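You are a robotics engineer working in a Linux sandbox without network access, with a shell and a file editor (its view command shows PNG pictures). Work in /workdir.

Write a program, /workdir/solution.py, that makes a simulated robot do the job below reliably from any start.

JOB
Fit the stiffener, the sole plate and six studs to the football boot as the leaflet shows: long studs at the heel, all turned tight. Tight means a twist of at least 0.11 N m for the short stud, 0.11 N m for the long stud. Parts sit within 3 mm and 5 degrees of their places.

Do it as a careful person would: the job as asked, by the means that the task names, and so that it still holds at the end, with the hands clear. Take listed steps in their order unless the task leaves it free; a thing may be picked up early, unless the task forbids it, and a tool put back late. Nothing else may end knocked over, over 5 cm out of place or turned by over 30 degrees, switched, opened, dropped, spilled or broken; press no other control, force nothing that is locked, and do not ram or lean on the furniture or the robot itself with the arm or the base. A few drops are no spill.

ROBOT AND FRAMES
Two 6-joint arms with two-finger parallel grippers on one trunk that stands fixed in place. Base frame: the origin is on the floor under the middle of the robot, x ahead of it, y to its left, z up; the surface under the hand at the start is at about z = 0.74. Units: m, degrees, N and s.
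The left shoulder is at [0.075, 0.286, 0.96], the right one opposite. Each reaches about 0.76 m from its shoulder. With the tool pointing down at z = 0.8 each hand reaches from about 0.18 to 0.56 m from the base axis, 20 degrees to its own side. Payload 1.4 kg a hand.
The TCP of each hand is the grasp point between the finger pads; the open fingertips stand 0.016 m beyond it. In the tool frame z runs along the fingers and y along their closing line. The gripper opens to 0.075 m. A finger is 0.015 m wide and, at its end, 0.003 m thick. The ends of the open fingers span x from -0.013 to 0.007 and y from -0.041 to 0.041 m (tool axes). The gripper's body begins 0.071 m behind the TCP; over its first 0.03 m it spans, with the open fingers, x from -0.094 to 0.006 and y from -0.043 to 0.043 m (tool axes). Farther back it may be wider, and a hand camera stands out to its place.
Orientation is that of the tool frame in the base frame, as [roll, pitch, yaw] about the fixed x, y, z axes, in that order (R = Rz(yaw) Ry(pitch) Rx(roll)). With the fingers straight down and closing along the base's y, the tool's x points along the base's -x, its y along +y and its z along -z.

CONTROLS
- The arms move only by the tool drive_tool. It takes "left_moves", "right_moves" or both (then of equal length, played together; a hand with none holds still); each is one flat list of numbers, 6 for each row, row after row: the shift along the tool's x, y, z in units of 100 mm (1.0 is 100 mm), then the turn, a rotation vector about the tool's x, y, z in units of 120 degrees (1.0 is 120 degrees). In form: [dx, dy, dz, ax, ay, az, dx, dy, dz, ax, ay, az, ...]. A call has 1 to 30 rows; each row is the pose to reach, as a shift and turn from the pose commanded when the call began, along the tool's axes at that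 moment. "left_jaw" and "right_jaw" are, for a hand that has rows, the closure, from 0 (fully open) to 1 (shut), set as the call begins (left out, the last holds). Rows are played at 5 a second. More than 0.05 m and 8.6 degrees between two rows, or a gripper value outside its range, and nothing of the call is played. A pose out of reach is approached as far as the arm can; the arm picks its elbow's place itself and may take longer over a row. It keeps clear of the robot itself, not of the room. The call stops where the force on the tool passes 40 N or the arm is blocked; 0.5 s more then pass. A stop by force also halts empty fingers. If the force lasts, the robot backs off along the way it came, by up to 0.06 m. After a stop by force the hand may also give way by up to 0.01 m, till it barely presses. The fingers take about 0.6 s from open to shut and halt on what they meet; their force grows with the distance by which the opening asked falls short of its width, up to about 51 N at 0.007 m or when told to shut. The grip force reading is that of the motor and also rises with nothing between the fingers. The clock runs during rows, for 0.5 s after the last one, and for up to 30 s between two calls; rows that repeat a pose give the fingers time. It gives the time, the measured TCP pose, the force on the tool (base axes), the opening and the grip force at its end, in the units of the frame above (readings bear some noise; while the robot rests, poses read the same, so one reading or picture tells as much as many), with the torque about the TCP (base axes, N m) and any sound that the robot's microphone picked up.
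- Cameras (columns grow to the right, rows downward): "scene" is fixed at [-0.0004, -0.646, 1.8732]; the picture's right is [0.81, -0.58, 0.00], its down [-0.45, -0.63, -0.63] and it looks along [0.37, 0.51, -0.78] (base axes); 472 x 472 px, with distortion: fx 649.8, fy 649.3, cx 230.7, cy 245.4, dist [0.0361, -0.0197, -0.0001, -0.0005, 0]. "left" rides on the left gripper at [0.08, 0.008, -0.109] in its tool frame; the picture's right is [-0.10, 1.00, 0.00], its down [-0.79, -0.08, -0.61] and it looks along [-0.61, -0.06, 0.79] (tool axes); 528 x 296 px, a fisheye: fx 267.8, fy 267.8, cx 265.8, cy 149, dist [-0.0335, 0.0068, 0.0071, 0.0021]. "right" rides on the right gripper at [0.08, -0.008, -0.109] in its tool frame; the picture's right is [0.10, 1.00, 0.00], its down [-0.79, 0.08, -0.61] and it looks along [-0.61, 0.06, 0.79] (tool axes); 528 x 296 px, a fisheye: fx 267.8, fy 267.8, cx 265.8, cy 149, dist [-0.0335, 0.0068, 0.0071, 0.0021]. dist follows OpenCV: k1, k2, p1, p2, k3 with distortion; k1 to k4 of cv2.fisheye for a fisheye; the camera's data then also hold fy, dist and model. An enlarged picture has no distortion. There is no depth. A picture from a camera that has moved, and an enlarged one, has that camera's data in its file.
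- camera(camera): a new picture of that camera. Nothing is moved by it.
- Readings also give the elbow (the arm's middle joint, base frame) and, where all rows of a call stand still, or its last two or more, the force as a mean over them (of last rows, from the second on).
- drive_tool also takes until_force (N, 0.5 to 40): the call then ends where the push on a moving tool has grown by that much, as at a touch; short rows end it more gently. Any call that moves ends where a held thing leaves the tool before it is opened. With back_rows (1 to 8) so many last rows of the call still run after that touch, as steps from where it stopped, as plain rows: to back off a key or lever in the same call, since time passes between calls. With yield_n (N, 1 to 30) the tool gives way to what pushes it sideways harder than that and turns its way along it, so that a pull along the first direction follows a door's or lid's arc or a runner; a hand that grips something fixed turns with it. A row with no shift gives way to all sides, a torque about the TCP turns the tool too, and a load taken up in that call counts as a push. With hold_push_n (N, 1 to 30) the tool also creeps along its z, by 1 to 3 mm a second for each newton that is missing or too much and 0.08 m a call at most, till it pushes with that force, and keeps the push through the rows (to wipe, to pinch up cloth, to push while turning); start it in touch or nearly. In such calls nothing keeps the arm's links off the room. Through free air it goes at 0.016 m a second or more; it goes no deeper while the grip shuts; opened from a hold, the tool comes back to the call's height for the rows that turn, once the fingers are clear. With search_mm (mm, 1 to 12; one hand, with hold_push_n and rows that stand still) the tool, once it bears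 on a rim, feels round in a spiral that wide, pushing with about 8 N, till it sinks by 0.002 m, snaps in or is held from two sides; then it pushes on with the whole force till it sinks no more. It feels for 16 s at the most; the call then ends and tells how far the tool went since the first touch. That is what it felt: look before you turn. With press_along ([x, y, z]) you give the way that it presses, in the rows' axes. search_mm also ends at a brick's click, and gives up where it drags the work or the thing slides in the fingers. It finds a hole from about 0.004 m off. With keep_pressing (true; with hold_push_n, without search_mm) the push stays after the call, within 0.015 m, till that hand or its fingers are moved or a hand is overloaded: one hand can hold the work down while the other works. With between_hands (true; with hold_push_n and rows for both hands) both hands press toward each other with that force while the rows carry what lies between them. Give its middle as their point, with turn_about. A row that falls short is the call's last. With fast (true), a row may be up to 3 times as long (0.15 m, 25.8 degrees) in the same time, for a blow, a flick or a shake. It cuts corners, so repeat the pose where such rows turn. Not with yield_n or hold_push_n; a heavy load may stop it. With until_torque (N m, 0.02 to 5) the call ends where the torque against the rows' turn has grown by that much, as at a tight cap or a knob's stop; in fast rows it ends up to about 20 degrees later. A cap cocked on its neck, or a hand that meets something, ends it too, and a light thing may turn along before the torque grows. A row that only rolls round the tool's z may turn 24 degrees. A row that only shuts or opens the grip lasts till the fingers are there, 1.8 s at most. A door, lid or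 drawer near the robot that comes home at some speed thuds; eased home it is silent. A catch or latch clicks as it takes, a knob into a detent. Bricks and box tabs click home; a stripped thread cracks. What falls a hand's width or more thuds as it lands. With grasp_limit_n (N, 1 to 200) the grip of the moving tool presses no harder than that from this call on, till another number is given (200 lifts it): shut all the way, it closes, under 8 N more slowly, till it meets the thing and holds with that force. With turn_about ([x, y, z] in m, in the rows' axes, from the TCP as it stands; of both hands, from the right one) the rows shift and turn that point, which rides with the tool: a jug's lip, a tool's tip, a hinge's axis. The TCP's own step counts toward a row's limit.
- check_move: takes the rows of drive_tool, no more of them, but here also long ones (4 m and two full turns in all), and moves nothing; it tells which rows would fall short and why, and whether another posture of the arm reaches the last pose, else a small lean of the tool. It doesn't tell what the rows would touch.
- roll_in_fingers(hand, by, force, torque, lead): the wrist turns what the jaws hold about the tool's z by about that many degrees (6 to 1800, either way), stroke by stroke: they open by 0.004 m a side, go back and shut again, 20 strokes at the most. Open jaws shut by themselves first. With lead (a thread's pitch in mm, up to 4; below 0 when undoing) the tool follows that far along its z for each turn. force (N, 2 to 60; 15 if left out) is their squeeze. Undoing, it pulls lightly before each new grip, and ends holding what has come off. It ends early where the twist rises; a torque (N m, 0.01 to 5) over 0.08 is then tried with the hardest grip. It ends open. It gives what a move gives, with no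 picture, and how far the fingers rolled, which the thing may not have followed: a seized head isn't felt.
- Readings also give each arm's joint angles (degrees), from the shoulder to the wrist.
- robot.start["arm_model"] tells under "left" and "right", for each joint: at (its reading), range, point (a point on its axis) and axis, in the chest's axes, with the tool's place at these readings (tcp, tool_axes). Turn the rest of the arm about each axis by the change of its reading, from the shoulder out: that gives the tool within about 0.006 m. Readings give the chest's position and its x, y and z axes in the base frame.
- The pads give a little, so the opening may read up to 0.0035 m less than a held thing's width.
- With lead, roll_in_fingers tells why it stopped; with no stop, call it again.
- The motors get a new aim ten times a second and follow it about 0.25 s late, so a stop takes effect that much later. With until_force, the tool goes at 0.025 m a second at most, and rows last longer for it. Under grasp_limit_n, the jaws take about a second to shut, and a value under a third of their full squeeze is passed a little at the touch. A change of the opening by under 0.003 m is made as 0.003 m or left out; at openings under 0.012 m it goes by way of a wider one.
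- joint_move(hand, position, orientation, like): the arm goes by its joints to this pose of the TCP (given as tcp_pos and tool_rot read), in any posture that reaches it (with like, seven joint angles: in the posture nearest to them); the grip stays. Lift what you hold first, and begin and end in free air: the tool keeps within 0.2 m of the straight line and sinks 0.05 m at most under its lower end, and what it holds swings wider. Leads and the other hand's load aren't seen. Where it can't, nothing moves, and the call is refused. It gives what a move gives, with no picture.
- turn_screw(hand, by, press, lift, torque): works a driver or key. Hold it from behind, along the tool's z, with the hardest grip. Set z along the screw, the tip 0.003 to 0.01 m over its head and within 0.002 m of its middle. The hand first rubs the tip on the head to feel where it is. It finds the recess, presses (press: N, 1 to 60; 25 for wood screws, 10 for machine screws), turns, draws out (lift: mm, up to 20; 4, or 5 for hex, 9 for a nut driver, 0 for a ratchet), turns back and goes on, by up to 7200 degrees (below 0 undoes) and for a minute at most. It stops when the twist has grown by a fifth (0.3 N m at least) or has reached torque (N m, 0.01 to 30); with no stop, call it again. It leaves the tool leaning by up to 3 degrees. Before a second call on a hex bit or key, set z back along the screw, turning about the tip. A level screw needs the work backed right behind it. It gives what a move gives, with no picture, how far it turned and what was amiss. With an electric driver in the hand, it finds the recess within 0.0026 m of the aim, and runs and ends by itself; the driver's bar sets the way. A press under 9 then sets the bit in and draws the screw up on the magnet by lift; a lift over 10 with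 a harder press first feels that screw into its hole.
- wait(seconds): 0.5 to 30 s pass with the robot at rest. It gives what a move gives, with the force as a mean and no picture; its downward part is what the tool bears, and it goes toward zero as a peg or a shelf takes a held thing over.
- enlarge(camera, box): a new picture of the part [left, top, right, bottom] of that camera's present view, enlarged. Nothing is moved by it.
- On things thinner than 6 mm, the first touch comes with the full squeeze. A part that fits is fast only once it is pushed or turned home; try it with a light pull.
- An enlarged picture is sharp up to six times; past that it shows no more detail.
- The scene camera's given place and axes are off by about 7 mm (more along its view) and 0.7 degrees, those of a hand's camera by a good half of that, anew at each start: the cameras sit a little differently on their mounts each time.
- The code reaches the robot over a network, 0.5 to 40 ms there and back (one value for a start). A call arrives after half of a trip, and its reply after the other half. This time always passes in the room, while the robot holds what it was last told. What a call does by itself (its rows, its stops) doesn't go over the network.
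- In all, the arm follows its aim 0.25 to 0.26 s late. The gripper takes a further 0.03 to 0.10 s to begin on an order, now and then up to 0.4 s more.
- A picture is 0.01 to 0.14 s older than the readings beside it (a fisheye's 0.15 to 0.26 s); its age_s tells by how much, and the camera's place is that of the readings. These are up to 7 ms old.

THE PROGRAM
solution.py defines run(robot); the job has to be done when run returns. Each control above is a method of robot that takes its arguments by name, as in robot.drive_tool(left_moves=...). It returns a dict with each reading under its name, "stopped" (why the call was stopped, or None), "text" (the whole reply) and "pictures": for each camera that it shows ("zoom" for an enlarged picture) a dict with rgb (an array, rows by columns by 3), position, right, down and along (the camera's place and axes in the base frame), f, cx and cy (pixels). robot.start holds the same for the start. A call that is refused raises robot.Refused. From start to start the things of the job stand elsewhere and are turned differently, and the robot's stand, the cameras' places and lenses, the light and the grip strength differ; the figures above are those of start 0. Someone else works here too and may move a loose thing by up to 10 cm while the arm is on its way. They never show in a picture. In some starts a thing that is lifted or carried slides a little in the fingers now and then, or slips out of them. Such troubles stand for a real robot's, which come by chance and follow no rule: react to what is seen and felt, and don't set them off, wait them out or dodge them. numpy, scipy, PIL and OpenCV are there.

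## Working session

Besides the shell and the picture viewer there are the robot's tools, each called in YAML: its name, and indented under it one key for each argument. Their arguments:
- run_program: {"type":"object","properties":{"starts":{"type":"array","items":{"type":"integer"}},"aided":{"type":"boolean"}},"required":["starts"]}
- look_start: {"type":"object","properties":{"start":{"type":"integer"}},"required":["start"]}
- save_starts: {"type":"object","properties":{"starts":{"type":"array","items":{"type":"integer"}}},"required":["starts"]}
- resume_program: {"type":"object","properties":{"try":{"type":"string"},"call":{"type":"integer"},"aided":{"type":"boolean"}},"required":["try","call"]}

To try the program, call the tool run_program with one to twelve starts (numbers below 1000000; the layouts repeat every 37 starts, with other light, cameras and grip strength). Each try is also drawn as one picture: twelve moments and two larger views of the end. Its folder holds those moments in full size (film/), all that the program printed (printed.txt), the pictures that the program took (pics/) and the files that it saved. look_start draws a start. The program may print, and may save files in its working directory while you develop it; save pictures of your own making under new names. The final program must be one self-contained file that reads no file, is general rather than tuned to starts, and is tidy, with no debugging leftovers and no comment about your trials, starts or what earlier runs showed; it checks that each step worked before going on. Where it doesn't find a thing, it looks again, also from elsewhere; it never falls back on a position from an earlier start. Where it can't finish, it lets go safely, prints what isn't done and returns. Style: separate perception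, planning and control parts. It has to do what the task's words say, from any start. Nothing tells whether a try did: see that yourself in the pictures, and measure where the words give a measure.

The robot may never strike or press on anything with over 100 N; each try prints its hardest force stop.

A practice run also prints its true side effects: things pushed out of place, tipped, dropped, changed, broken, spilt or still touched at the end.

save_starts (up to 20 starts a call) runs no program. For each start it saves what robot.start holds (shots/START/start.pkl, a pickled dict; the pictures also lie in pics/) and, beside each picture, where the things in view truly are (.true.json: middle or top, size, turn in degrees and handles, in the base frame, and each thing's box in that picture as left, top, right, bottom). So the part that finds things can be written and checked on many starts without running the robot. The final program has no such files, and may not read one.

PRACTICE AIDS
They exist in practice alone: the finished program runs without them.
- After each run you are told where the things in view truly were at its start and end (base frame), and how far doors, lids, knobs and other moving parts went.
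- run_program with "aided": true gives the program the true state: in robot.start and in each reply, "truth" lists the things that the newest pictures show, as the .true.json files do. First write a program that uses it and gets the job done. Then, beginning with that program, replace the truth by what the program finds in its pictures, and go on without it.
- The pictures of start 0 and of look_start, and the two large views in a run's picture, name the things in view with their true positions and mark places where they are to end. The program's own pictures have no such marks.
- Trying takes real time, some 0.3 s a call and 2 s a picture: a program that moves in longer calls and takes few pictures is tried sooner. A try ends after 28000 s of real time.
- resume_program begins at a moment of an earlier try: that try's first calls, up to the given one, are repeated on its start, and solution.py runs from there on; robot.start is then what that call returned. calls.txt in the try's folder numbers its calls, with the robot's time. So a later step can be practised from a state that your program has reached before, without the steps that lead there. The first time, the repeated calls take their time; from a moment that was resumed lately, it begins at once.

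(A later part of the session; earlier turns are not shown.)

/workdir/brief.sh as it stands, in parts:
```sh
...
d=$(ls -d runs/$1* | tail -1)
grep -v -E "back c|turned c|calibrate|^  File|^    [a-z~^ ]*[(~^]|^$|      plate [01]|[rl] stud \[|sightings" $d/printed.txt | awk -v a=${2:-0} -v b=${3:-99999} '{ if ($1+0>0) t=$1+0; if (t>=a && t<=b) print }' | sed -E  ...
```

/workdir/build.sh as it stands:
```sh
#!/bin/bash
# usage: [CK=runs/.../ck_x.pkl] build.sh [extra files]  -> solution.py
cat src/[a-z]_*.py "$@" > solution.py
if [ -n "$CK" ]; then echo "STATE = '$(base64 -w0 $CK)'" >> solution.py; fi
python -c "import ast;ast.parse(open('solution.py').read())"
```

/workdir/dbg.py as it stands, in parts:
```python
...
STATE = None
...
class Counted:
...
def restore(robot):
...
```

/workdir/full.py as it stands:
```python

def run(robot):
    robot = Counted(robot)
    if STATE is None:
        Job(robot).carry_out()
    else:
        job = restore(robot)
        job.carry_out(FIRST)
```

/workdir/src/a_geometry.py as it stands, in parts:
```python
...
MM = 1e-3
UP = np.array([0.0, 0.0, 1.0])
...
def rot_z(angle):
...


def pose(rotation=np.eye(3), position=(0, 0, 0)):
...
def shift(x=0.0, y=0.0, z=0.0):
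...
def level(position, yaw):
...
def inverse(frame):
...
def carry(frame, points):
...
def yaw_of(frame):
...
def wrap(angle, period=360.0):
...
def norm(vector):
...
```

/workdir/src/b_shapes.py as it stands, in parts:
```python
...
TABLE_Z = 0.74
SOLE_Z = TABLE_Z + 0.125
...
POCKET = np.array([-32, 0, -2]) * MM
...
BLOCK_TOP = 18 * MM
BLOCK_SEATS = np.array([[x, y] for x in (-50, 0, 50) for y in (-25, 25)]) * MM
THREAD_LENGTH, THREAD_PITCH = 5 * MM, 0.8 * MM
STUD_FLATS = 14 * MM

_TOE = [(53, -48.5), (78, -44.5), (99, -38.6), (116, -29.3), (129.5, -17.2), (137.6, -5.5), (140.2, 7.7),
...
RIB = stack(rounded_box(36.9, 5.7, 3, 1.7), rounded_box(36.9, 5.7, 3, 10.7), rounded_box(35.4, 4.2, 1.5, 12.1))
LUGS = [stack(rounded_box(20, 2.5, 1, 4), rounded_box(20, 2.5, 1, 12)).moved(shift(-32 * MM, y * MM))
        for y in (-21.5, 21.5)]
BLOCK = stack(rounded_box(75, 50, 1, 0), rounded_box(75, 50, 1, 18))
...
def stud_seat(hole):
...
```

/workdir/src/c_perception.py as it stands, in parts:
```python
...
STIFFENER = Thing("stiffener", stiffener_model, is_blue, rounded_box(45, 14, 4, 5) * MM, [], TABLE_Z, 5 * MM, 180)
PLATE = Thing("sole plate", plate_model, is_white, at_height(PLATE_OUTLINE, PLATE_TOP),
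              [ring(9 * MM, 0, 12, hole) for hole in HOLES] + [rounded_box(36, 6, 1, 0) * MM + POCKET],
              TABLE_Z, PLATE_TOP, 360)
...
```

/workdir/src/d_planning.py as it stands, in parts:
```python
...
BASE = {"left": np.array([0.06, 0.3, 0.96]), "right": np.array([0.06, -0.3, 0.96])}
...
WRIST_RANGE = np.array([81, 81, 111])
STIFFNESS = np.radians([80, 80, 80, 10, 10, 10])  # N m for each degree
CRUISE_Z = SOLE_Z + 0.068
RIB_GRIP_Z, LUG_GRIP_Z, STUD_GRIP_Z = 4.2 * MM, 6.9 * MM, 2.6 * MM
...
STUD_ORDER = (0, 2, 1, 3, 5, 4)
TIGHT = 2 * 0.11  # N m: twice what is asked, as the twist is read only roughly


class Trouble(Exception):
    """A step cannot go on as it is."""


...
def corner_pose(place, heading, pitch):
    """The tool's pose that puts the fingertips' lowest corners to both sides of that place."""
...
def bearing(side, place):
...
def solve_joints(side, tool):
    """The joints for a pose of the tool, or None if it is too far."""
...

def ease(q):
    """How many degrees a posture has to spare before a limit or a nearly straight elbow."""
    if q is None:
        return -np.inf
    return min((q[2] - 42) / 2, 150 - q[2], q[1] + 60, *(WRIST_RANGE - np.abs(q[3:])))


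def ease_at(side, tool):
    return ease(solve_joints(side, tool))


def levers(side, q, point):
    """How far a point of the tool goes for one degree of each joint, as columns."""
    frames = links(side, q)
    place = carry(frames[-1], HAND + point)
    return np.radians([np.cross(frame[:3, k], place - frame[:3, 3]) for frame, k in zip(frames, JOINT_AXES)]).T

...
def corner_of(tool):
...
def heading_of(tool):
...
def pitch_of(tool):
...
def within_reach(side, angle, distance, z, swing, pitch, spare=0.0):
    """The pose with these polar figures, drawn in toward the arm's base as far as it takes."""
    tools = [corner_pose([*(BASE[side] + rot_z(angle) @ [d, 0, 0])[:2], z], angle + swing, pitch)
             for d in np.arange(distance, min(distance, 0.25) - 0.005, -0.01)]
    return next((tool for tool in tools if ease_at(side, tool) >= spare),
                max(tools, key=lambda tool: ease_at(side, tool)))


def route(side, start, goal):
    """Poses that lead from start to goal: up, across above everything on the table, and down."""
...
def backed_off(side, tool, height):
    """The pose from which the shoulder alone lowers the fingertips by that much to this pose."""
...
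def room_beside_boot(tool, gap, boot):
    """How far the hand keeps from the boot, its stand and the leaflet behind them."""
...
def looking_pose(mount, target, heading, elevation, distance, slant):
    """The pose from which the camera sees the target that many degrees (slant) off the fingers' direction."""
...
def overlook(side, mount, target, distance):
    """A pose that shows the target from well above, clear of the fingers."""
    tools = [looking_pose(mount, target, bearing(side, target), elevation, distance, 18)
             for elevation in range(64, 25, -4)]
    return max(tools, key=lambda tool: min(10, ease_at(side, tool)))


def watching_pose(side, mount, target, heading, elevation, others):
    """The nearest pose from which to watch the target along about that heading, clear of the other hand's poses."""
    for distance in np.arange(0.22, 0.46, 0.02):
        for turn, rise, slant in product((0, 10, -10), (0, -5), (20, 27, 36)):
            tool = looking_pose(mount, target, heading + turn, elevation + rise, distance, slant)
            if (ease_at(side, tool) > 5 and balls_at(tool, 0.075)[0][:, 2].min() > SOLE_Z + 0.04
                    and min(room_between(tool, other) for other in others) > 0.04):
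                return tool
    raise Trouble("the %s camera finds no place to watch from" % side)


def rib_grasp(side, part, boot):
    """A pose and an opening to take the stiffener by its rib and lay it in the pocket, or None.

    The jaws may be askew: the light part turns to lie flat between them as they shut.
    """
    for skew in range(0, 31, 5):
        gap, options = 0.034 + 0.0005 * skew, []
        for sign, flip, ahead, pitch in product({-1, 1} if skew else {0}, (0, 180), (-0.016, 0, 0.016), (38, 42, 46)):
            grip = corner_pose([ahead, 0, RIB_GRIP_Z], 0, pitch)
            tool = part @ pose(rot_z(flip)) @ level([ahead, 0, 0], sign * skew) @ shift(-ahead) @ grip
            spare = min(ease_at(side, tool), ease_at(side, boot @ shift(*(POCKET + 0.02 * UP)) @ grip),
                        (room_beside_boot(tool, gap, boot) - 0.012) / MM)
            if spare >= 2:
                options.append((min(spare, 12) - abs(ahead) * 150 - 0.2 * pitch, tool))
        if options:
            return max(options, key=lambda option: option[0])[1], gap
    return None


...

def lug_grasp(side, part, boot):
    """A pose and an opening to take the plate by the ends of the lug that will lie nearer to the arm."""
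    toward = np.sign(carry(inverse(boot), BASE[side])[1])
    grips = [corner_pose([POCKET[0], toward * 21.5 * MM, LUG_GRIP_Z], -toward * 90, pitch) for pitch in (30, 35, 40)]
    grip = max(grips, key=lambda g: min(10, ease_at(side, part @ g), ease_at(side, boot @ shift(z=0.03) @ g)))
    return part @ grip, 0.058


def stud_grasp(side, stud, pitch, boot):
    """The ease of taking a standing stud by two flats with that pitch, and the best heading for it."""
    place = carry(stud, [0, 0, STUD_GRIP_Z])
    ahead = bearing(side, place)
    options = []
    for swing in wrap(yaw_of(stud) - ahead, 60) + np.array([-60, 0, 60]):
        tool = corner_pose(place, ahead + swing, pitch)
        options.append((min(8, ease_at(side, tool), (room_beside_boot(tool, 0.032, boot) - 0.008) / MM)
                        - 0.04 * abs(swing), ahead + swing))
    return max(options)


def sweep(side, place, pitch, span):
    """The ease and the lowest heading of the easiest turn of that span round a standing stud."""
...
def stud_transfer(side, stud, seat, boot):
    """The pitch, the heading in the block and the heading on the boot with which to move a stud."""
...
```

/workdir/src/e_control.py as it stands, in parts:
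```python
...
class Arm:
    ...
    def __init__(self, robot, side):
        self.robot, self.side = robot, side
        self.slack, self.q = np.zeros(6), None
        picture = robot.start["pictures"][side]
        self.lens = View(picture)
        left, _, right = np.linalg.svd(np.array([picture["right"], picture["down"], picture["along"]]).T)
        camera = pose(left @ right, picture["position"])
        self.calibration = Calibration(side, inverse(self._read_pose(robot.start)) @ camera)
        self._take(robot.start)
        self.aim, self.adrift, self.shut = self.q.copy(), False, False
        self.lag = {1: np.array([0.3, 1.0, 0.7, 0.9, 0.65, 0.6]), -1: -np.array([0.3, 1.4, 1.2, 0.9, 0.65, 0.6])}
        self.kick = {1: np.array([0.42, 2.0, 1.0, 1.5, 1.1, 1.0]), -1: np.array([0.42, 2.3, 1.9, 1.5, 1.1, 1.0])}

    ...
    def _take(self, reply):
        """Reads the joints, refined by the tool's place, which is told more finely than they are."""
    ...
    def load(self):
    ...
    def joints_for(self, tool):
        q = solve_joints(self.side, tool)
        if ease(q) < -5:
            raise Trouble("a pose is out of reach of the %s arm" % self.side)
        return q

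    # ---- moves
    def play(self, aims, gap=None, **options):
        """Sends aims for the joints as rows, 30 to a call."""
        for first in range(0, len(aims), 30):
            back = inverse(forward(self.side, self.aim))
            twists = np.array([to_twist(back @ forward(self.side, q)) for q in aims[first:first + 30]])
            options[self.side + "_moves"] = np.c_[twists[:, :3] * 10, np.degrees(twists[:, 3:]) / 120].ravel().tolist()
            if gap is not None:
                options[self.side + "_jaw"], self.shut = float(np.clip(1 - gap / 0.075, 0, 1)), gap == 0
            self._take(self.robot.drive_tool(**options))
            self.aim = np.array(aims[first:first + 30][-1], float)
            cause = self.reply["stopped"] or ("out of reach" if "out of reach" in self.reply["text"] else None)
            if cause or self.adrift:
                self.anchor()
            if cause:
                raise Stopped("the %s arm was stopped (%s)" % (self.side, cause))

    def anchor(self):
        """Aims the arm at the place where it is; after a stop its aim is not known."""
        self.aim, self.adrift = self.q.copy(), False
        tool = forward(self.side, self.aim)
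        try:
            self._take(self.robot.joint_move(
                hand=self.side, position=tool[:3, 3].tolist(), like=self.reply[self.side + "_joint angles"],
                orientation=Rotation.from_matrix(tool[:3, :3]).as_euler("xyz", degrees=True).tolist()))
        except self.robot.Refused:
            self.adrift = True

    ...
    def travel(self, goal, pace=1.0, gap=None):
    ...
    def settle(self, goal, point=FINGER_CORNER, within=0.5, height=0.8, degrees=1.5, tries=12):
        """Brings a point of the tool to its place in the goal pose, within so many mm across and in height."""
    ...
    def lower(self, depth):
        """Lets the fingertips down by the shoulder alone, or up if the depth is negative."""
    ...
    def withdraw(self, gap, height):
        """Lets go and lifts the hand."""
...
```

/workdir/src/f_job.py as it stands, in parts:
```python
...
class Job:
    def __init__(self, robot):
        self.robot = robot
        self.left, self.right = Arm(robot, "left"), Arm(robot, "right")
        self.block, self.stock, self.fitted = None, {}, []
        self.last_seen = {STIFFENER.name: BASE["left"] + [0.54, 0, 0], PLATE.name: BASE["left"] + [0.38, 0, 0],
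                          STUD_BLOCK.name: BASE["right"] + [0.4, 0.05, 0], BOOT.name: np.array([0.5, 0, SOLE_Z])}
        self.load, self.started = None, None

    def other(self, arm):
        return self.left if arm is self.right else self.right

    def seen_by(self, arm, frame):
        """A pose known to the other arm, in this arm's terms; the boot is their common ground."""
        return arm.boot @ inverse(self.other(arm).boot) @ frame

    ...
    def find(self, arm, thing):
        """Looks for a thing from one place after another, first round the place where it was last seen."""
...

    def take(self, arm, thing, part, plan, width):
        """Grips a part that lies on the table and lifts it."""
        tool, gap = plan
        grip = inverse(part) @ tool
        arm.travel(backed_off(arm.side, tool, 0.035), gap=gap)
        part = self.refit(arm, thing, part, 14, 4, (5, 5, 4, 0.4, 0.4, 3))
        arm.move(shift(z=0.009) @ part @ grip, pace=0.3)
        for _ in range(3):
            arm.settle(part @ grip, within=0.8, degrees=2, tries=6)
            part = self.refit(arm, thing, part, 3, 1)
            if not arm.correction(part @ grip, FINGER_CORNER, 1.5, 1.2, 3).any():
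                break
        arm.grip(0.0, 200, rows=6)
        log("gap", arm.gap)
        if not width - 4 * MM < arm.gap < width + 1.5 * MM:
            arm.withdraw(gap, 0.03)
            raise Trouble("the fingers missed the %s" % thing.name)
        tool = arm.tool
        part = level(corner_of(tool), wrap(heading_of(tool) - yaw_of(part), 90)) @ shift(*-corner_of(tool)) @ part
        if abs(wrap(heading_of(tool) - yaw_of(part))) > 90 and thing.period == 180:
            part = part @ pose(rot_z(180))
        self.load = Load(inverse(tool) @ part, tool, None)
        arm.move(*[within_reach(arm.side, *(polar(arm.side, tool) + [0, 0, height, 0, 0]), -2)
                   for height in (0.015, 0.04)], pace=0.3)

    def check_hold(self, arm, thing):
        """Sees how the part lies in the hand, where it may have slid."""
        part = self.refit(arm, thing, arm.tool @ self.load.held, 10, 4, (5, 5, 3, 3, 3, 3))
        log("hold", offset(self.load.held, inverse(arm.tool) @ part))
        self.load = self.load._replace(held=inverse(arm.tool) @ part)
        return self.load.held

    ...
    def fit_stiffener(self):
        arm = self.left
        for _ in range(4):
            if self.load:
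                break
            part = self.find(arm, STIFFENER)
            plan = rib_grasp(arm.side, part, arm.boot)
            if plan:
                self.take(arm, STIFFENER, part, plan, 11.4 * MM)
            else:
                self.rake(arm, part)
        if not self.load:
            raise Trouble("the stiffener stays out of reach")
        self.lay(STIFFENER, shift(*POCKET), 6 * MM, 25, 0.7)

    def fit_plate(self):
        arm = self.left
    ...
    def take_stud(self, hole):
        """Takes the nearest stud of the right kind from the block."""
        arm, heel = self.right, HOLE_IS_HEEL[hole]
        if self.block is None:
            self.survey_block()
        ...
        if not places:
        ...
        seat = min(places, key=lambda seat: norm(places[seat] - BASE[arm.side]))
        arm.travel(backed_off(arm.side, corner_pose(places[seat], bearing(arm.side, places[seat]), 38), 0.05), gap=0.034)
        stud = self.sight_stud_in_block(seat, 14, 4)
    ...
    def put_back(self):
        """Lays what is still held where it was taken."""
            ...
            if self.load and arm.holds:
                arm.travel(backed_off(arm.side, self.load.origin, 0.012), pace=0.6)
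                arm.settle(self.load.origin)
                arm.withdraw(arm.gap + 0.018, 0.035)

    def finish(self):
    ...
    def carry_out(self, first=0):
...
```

```bash
cd /workdir && cp -r src src_031 && python - <<'EOF'
import re
def sub(path, a, b, n=1):
    s=open(path).read(); assert s.count(a)>=1, (path,a); 
    if n==1: assert s.count(a)==1,(path,a,s.count(a))
    open(path,'w').write(s.replace(a,b))
P='src/d_planning.py'; C='src/e_control.py'; J='src/f_job.py'
sub(P,'''STIFFNESS = np.radians''','''CAMERA = np.array([0.08, 0, -0.109])
TRUNK_FRONT, TRUNK_TOP, COLUMN = 0.215, 0.9, 0.115  # how near the hand's camera may come to the robot itself
STIFFNESS = np.radians''')
sub(P,'''def ease(q):
    """How many degrees a posture has to spare before a limit or a nearly straight elbow."""
    if q is None:
        return -np.inf
    return min((q[2] - 42) / 2, 150 - q[2], q[1] + 60, *(WRIST_RANGE - np.abs(q[3:])))


def ease_at(side, tool):
    return ease(solve_joints(side, tool))
''','''def ease_at(side, tool):
    """About how many degrees the arm has to spare before a joint's limit, a nearly straight elbow or the trunk."""
    q = solve_joints(side, tool)
    if q is None:
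        return -np.inf
    camera = carry(tool, CAMERA)
    room = min(max(camera[0] - TRUNK_FRONT, camera[2] - TRUNK_TOP), norm((camera - BASE[side])[:2]) - COLUMN)
    return min((q[2] - 42) / 2, 162 - q[2], q[1] + 60, *(WRIST_RANGE - np.abs(q[3:])), room / (4 * MM))
''')
sub(P,'''    """The pose with these polar figures, drawn in toward the arm's base as far as it takes."""
    tools = [corner_pose([*(BASE[side] + rot_z(angle) @ [d, 0, 0])[:2], z], angle + swing, pitch)
             for d in np.arange(distance, min(distance, 0.25) - 0.005, -0.01)]
    return next((tool for tool in tools if ease_at(side, tool) >= spare),
                max(tools, key=lambda tool: ease_at(side, tool)))
''','''    """The pose with these polar figures, but nearer to the arm's base or farther from it if it has to be."""
    tools = [corner_pose([*(BASE[side] + rot_z(angle) @ [distance + change, 0, 0])[:2], z], angle + swing, pitch)
             for change in sorted(np.arange(-25, 11) * 0.01, key=abs) if distance + change > 0.1]
    easy = next((tool for tool in tools if ease_at(side, tool) >= spare), None)
    return max(tools, key=partial(ease_at, side)) if easy is None else easy
''')
sub(P,'''             for elevation in range(64, 25, -4)]
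''','''             for elevation in (*range(64, 25, -4), 70, 76, 82)]
''')
sub(P,'''    """A pose and an opening to take the stiffener by its rib and lay it in the pocket, or None.
''','''    """How to take the stiffener by its rib so as to lay it in the pocket, or None.
''')
sub(P,'''            return max(options, key=lambda option: option[0])[1], gap
''','''            return Grasp(max(options, key=lambda option: option[0])[1], gap, RIB_WIDTH)
''')
s=open(P).read()
a=s.index('def lug_grasp'); b=s.index('def stud_grasp')
s=s[:a]+'''def lug_grip(lug, heading, pitch):
    """The tool in the plate's frame as it holds a lug: by its ends if the heading is across the plate."""
    return corner_pose([POCKET[0], lug * LUG_OFFSET, LUG_GRIP_Z], heading, pitch)


def lug_grasp(side, part, boot):
    """How to take the plate by the ends of the lug that will lie nearer to the arm, or None."""
    lug = np.sign(carry(inverse(boot), BASE[side])[1])

    def spare(grip):
        return min(10, ease_at(side, part @ grip), ease_at(side, boot @ shift(z=0.03) @ grip))

    grip = max((lug_grip(lug, -lug * 90, pitch) for pitch in (30, 35, 40)), key=spare)
    return Grasp(part @ grip, LUG_LENGTH + 0.018, LUG_LENGTH) if spare(grip) >= 0 else None


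def plate_shift(side, part, boot):
    """How to take a plate that lies awkwardly, and the pose in which to let it go at a better place."""
    place, options = [*(BASE[side][:2] + [0.38, 0.03]), part[2, 3]], []
    for lug, heading, pitch, share in product((-1, 1), (0, 90, 180, 270), (20, 30, 42), (0, 0.3, 0.6)):
        grip = lug_grip(lug, heading, pitch)
        left_over = share * wrap(yaw_of(part) - yaw_of(boot))
        target = level(place, yaw_of(boot) + left_over) @ grip
        spare = min(8, ease_at(side, part @ grip), ease_at(side, target),
                    (room_beside_boot(part @ grip, 0.058, boot) - 0.008) / MM)
        width = LUG_LENGTH if heading % 180 else LUG_THICKNESS
        options.append((spare - 0.05 * abs(left_over) + 10 * width, Grasp(part @ grip, width + 0.018, width), target))
    return max(options, key=lambda option: option[0])[1:]


def stud_hover(side, place, boot):
    """A pose above a stud in the block from which the camera sees it closely."""
    def merit(swing):
        tool = corner_pose(place + 0.03 * UP, bearing(side, place) + swing, 38)
        return min(5, ease_at(side, tool), (room_beside_boot(tool, 0.034, boot) - 0.008) / MM) - 0.02 * abs(swing)

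    swing = max(range(-90, 91, 15), key=merit)
    return backed_off(side, corner_pose(place, bearing(side, place) + swing, 38), 0.05)


'''+s[b:]
s=s.replace('''class Trouble(Exception):''','''Grasp = namedtuple("Grasp", "tool gap width")


class Trouble(Exception):''').replace('only roughly\n\n\nGrasp','only roughly\n\nGrasp')
s=s.replace("np.array([-60, 0, 60]):","np.array([-120, -60, 0, 60, 120]):")
open(P,'w').write(s)
sub('src/b_shapes.py','''STUD_FLATS = 14 * MM
''','''STUD_FLATS, RIB_WIDTH = 14 * MM, 11.4 * MM
LUG_LENGTH, LUG_THICKNESS, LUG_OFFSET = 40 * MM, 5 * MM, 21.5 * MM
''')
sub('src/b_shapes.py','''.moved(shift(-32 * MM, y * MM))
        for y in (-21.5, 21.5)]''','''.moved(shift(POCKET[0], y))
        for y in (-LUG_OFFSET, LUG_OFFSET)]''')
sub(C,'''        q = solve_joints(self.side, tool)
        if ease(q) < -5:
            raise Trouble("a pose is out of reach of the %s arm" % self.side)
        return q
''','''        if ease_at(self.side, tool) < -5:
            raise Trouble("a pose is out of reach of the %s arm" % self.side)
        return solve_joints(self.side, tool)
''')
sub(C,'''            if cause or self.adrift:
                self.anchor()
            if cause:
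''','''            if cause or self.adrift:
                self.anchor()
            if cause:
                self.partner._take(self.reply)
                self.partner.anchor()
''')
sub(C,'''after a stop its aim is not known.''','''after a stop of either arm its aim is not known.''')
sub(C,'''        self.robot, self.side = robot, side
''','''        self.robot, self.side, self.partner = robot, side, None
''')
s=open(J).read()
s=s.replace('''        self.block, self.stock, self.fitted = None''','''        self.left.partner, self.right.partner = self.right, self.left
        self.block, self.stock, self.fitted = None''')
s=s.replace('''    def other(self, arm):
        return self.left if arm is self.right else self.right

''','').replace('self.other(arm)','arm.partner')
s=s.replace('''    def take(self, arm, thing, part, plan, width):
        """Grips a part that lies on the table and lifts it."""
        tool, gap = plan
''','''    def take(self, arm, thing, part, grasp):
        """Grips a part that lies on the table and lifts it."""
        tool, gap, width = grasp
''')
s=s.replace('''            plan = rib_grasp(arm.side, part, arm.boot)
            if plan:
                self.take(arm, STIFFENER, part, plan, 11.4 * MM)''','''            grasp = rib_grasp(arm.side, part, arm.boot)
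            if grasp:
                self.take(arm, STIFFENER, part, grasp)''')
s=s.replace('''        if not self.load:
            part = self.find(arm, PLATE)
            self.take(arm, PLATE, part, lug_grasp(arm.side, part, arm.boot), 40 * MM)
''','''        for _ in range(4):
            if self.load:
                break
            part = self.find(arm, PLATE)
            grasp = lug_grasp(arm.side, part, arm.boot)
            if grasp:
                self.take(arm, PLATE, part, grasp)
            else:
                grasp, target = plate_shift(arm.side, part, arm.boot)
                self.take(arm, PLATE, part, grasp)
                self.put_down(arm, target)
        if not self.load:
            raise Trouble("the sole plate stays out of reach")
''')
s=s.replace('''    def check_hold(self''','''    def put_down(self, arm, tool):
        """Takes the held part to that pose of the tool and lets it go."""
        arm.travel(backed_off(arm.side, tool, 0.012), pace=0.6)
        arm.settle(backed_off(arm.side, tool, 0.007), within=0.8, height=1.5, degrees=3, tries=6)
        arm.lower(0.011)
        self.load = None
        arm.withdraw(arm.gap + 0.018, 0.035)

    def check_hold(self''')
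s=s.replace('''                arm.travel(backed_off(arm.side, self.load.origin, 0.012), pace=0.6)
                arm.settle(self.load.origin)
                arm.withdraw(arm.gap + 0.018, 0.035)
''','''                self.put_down(arm, self.load.origin)
''')
s=s.replace('''arm.travel(backed_off(arm.side, corner_pose(places[seat], bearing(arm.side, places[seat]), 38), 0.05), gap=0.034)''','''arm.travel(stud_hover(arm.side, places[seat], arm.boot), gap=0.034)''')
open(J,'w').write(s)
EOF
grep -n "ease(" src/*.py | grep -v "at_ease"; cat > t7.py <<'EOF'
from lib import *
boot=level([.531,0,SOLE_Z],-90)
L=pickle.load(open('layouts.pkl','rb'))
rng=np.random.default_rng(0)
mount=pose(np.array([[0,1,0],[-.79,0,-.61],[-.61,0,.79]]).T,CAMERA)
def worst(side,a,b): return min(ease_at(side,t) for t in route(side,a,b))
for moved in (0,.05,.1):
    E=[];bad=0;PE=[]
    for s,l in L.items():
        for rep in range(1 if not moved else 2):
            a=rng.uniform(0,360)
            if 'stud block' in l:
                b=l['stud block']
                B=level(np.array([*b['centre'][:2],TABLE_Z])+rot_z(a)[:,0]*moved,b['yaw'])
                c=carry(inverse(boot),carry(B,BLOCK.corners))
                if not ((np.abs(c[:,0])<.165)&(np.abs(c[:,1])<.08)).any():
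                  over=overlook('right',mount,B[:3,3],.42)
                  for k,seat in enumerate(BLOCK_SEATS):
                    st=B@shift(*seat,BLOCK_TOP)@pose(rot_z(30)); hole=(4,0,1,5,2,3)[k]
                    h=stud_hover('right',st[:3,3],boot)
                    pitch,hd,setting=stud_transfer('right',st,boot@stud_seat(hole),boot)
                    g=corner_pose(carry(st,[0,0,STUD_GRIP_Z]),hd,pitch); up=corner_pose(carry(boot@stud_seat(hole),[0,0,.035]),setting,pitch)
                    e=(ease_at('right',over),worst('right',over,h),ease_at('right',g),ease_at('right',shift(z=.04)@g),worst('right',shift(z=.04)@g,up),sweep('right',(boot@stud_seat(hole))[:3,3],pitch,30)[0],room_beside_boot(g,.032,boot)*1e3)
                    E.append(e)
                    if min(e)<-2: print(' ',s,hole,st[:2,3],pitch,round(hd),np.array(e))
            if 'sole plate' in l:
                b=l['sole plate']; B=level(np.array([*b['centre'][:2],TABLE_Z])+rot_z(a)[:,0]*moved,b['yaw'])
                g=lug_grasp('left',B,boot); over=overlook('left',mount,B[:3,3],.42)
                if g is None:
                    g,t=plate_shift('left',B,boot); print('  shift',s,B[:2,3],b['yaw'],g.width,round(heading_of(g.tool)),round(pitch_of(g.tool)),'%.1f %.1f %.1f'%(worst('left',over,backed_off('left',g.tool,.035)),ease_at('left',g.tool),worst('left',g.tool,t)))
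                PE.append((ease_at('left',over),worst('left',over,backed_off('left',g.tool,.035))))
    print(moved,len(E),np.min(E,0),np.percentile(E,5,axis=0),np.min(PE,0))
EOF
time python t7.py
```

```text
  shift 1 [0.36 0.28] -75.0 0.04 15 20 8.8 12.8 12.8
0 168 [ 3.44  7.18  5.63  5.63  0.56  4.64 10.53] [ 3.71  9.36  8.92  8.92  2.32  6.73 25.85] [0.92 5.98]
  shift 1 [0.33 0.32] -75.0 0.005 -75 20 1.5 14.4 2.4
  shift 1 [0.32 0.26] -75.0 0.005 -75 20 2.7 11.0 2.4
  shift 9 [0.33 0.25] -85.0 0.005 -85 20 1.7 19.9 2.4
  shift 11 [0.35 0.3 ] -88.0 0.04 2 20 7.0 11.5 11.5
  shift 16 [0.34 0.22] -79.0 0.005 -79 20 2.3 19.2 2.4
  shift 36 [0.34 0.18] -103.0 0.04 -13 20 10.5 12.0 12.0
0.05 306 [-0.22  2.23  6.42  6.42  0.52  4.64  6.35] [ 2.38  7.51  8.12  8.44  2.32  6.73 25.  ] [-4.23  1.49]
  shift 2 [0.33 0.27] -82.0 0.005 -82 20 1.5 18.0 2.4
  shift 4 [0.34 0.4 ] -92.0 0.04 -2 20 9.6 9.1 9.1
  5 4 [ 0.25 -0.15] 40 90 [ -4.04   3.05   6.96   9.7    2.32   6.73 161.67]
  5 0 [ 0.3  -0.12] 40 90 [ -4.04   6.33  18.11  20.52  15.75  20.86 116.43]
  5 1 [ 0.28 -0.19] 40 90 [ -4.04   2.96  13.31  15.95  15.95  28.01 145.18]
  5 5 [ 0.32 -0.17] 50 90 [ -4.04   6.22  22.83  24.9    5.19  10.77 104.56]
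  5 2 [ 0.3  -0.24] 40 90 [ -4.04   3.41  16.33  16.33  10.49  16.14 142.9 ]
  5 3 [ 0.35 -0.21] 40 90 [-4.04  6.76 23.53 23.53 16.6  25.1  94.41]
  shift 5 [0.36 0.32] -84.0 0.04 6 20 9.8 13.7 13.7
  6 4 [ 0.3  -0.21] 40 90 [ -4.92   1.11  19.66  21.72   2.32   6.73 130.88]
  6 0 [ 0.35 -0.24] 40 90 [ -4.92   1.61  17.28  17.28  12.53  20.86 111.63]
  6 1 [ 0.28 -0.25] 40 90 [ -4.92   1.78   9.94   9.94   7.42  28.01 174.37]
  6 5 [ 0.32 -0.28] 45 90 [ -4.92   1.11  -0.42  -0.42   0.52   4.64 160.9 ]
  6 2 [ 0.25 -0.3 ] 35 90 [ -4.92   0.51  -0.06  -0.06   0.95  10.93 212.93]
  6 3 [ 0.3  -0.32] 35 -90 [ -4.92   0.11   8.79   8.79   6.61  21.09 159.78]
  shift 6 [0.35 0.25] -77.0 0.04 13 20 5.9 9.0 9.0
  shift 9 [0.35 0.33] -85.0 0.04 5 20 7.3 11.0 11.0
  9 4 [ 0.29 -0.18] 40 60 [ -4.17   2.65   0.33   1.44   1.44   6.73 146.  ]
  9 0 [ 0.34 -0.18] 40 60 [ -4.17   6.    11.92  13.94  13.94  20.86 100.49]
  9 1 [ 0.29 -0.23] 35 60 [ -4.17   2.06   2.03   2.03   2.03  24.25 160.24]
  9 5 [ 0.34 -0.23] 50 60 [ -4.17   4.81   8.28  10.53   5.19  10.77 127.55]
  9 2 [ 0.29 -0.28] 35 60 [ -4.17   2.07   2.03   2.03   2.03  10.93 187.86]
  9 3 [ 0.34 -0.28] 40 60 [ -4.17   3.88  13.94  13.94  13.94  25.1  157.62]
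  shift 9 [0.29 0.18] -85.0 0.005 -85 20 2.1 10.3 2.4
  shift 10 [0.3  0.16] -113.0 0.005 -113 20 1.4 17.7 2.4
  shift 11 [0.3  0.24] -88.0 0.005 -88 20 1.3 14.2 2.4
  shift 12 [0.33 0.38] -67.0 0.005 -67 20 1.5 8.6 2.4
  shift 14 [0.31 0.3 ] -104.0 0.005 76 20 0.2 12.9 10.7
  shift 14 [0.28 0.19] -104.0 0.005 -104 20 1.0 14.7 2.4
  15 4 [ 0.29 -0.19] 40 81 [ -3.88   5.24  10.18  12.8    2.32   6.73 139.25]
  15 0 [ 0.33 -0.17] 40 81 [-3.88  8.52 21.26 23.95 15.75 20.86 90.4 ]
  15 1 [ 0.31 -0.24] 40 81 [ -3.88   5.29  16.96  17.28  17.28  28.01 147.  ]
  15 5 [ 0.35 -0.22] 50 81 [ -3.88   6.91  26.64  26.64   5.19  10.77 103.48]
  15 2 [ 0.32 -0.28] 40 81 [ -3.88   6.13  14.6   14.6   10.49  16.14 162.1 ]
  15 3 [ 0.37 -0.27] 35 21 [ -3.88   7.29   7.91   7.91   7.91  21.09 118.02]
  shift 15 [0.31 0.24] -64.0 0.005 -64 20 4.9 13.7 0.6
  shift 16 [0.29 0.31] -79.0 0.005 101 20 0.1 13.1 8.1
  29 4 [ 0.25 -0.13] 40 97 [ -3.9    5.     9.82  12.22   2.32   6.73 163.33]
  29 0 [ 0.29 -0.1 ] 40 97 [ -3.9    8.28  20.91  22.2   15.75  20.86 119.94]
  29 1 [ 0.28 -0.17] 40 97 [ -3.9    5.03  16.56  19.54  18.88  28.01 140.52]
  29 5 [ 0.32 -0.14] 50 97 [-3.9   8.32 26.4  26.92  5.19 10.77 97.5 ]
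  29 2 [ 0.31 -0.21] 40 97 [ -3.9    5.59  14.78  14.78  10.49  16.14 124.46]
  29 3 [ 0.35 -0.18] 35 37 [-3.9   7.16  6.65  6.65  6.65 21.09 93.97]
  shift 30 [0.34 0.39] -64.0 0.04 26 20 7.5 7.8 7.8
  shift 32 [0.34 0.2 ] -112.0 0.04 -22 20 8.6 13.1 13.1
  shift 36 [0.33 0.13] -103.0 0.04 -13 20 12.0 9.4 9.4
0.1 270 [-4.92  0.11 -0.42 -0.42  0.52  4.64 16.78] [-4.04  3.62  7.77  8.09  2.32  6.73 41.72] [-6.64  0.1 ]
real	0m23.540s
user	0m22.967s
sys	0m0.097s
```

```bash
cd /workdir && python - <<'EOF'
exec(open('/dev/stdin').read()) if 0 else None
P='src/d_planning.py'
s=open(P).read()
a=s.index('    tools = [looking_pose(mount, target, bearing(side, target), elevation, distance, 18)'); b=s.index('def watching_pose')
s=s[:a]+'''    tools = [looking_pose(mount, target, bearing(side, target), elevation, distance * share, 18)
             for share in (1, 0.8) for elevation in (*range(64, 25, -4), 70, 76, 82)]
    return max(tools, key=lambda tool: min(6, ease_at(side, tool)))


'''+s[b:]
open(P,'w').write(s)
EOF
cat > t8.py <<'EOF'
from lib import *
mount=pose(np.array([[0,1,0],[-.79,0,-.61],[-.61,0,.79]]).T,CAMERA)
for d in np.arange(.18,.8,.04):
    t=overlook('right',mount,BASE['right']*[1,1,0]+[d,0,.74],.42); print('%.2f'%d,'%.1f'%ease_at('right',t),solve_joints('right',t),corner_of(t),round(pitch_of(t)),carry(t,CAMERA))
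EOF
python t8.py
```

```text
0.18 4.6 [  0.     2.1  111.55  76.35   0.     0.  ] [ 0.24 -0.3   0.94] -10 [ 0.19 -0.3   1.07]
0.22 5.9 [  0.     0.4  111.48  72.12   0.     0.  ] [ 0.26 -0.3   0.94] -4 [ 0.2  -0.3   1.07]
0.26 7.5 [  0.    -1.24 112.43  66.8    0.     0.  ] [ 0.28 -0.3   0.93] 2 [ 0.21 -0.3   1.06]
0.30 9.4 [  0.    -2.75 114.35  60.4    0.     0.  ] [ 0.3  -0.3   0.93] 8 [ 0.21 -0.3   1.04]
0.34 19.4 [  0.     5.91 105.44  60.65   0.     0.  ] [ 0.34 -0.3   0.93] 8 [ 0.25 -0.3   1.04]
0.38 9.0 [ 0.   -1.29 97.3  71.99  0.    0.  ] [ 0.33 -0.3   1.  ] 12 [ 0.23 -0.3   1.1 ]
0.42 8.5 [ 0.    7.48 88.03 72.49  0.    0.  ] [ 0.37 -0.3   1.  ] 12 [ 0.27 -0.3   1.1 ]
0.46 6.5 [ 0.   16.69 76.78 74.53  0.    0.  ] [ 0.41 -0.3   1.  ] 12 [ 0.31 -0.3   1.1 ]
0.50 12.4 [ 0.   17.31 78.12 68.57  0.    0.  ] [ 0.43 -0.3   0.99] 16 [ 0.33 -0.3   1.09]
0.54 8.3 [ 0.   27.48 63.83 72.69  0.    0.  ] [ 0.47 -0.3   0.99] 16 [ 0.37 -0.3   1.09]
0.58 11.8 [ 0.   28.18 65.52 66.3   0.    0.  ] [ 0.49 -0.3   0.98] 20 [ 0.38 -0.3   1.07]
0.62 12.7 [ 0.   29.16 67.32 59.52  0.    0.  ] [ 0.52 -0.3   0.97] 24 [ 0.4  -0.3   1.05]
0.66 13.5 [ 0.   30.54 69.   52.45  0.    0.  ] [ 0.54 -0.3   0.96] 28 [ 0.42 -0.3   1.03]
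0.70 14.2 [ 0.   32.45 70.35 45.2   0.    0.  ] [ 0.57 -0.3   0.94] 32 [ 0.44 -0.3   1.01]
0.74 14.6 [ 0.   34.97 71.14 37.89  0.    0.  ] [ 0.59 -0.3   0.93] 36 [ 0.46 -0.3   0.99]
0.78 14.6 [ 0.   38.23 71.11 30.66  0.    0.  ] [ 0.62 -0.3   0.91] 40 [ 0.48 -0.3   0.96]
```

```bash
cd /workdir && cat > short.py <<'EOF'

Job.screw_home = lambda self, arm, hole: None
def run(robot):
    import sys, contextlib
    robot = Counted(robot)
    with open('log.txt', 'w', buffering=1) as f, contextlib.redirect_stdout(f):
        if STATE is None:
            Job(robot).carry_out()
        else:
            restore(robot).carry_out(FIRST)
    print(''.join(l for l in open('log.txt') if l.startswith(('Trouble', 'Not done', 'All parts')))[-700:])
EOF
sed -e '/^Job.screw_home/d' short.py > full.py
sed -i 's#\$d/printed.txt#$( [ -f $d/log.txt ] \&\& echo $d/log.txt || echo $d/printed.txt)#' brief.sh; cat brief.sh; ./build.sh dbg.py short.py
```

```text
#!/bin/bash
# brief.sh run [from_t to_t]
d=$(ls -d runs/$1* | tail -1)
grep -v -E "back c|turned c|calibrate|^  File|^    [a-z~^ ]*[(~^]|^$|      plate [01]|[rl] stud \[|sightings" $( [ -f $d/log.txt ] && echo $d/log.txt || echo $d/printed.txt) | awk -v a=${2:-0} -v b=${3:-99999} '{ if ($1+0>0) t=$1+0; if (t>=a && t<=b) print }' | sed -E 's/ F \[.*//; s/ lag \[[^]]*\]//' | cut -c1-${W:-170}
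```

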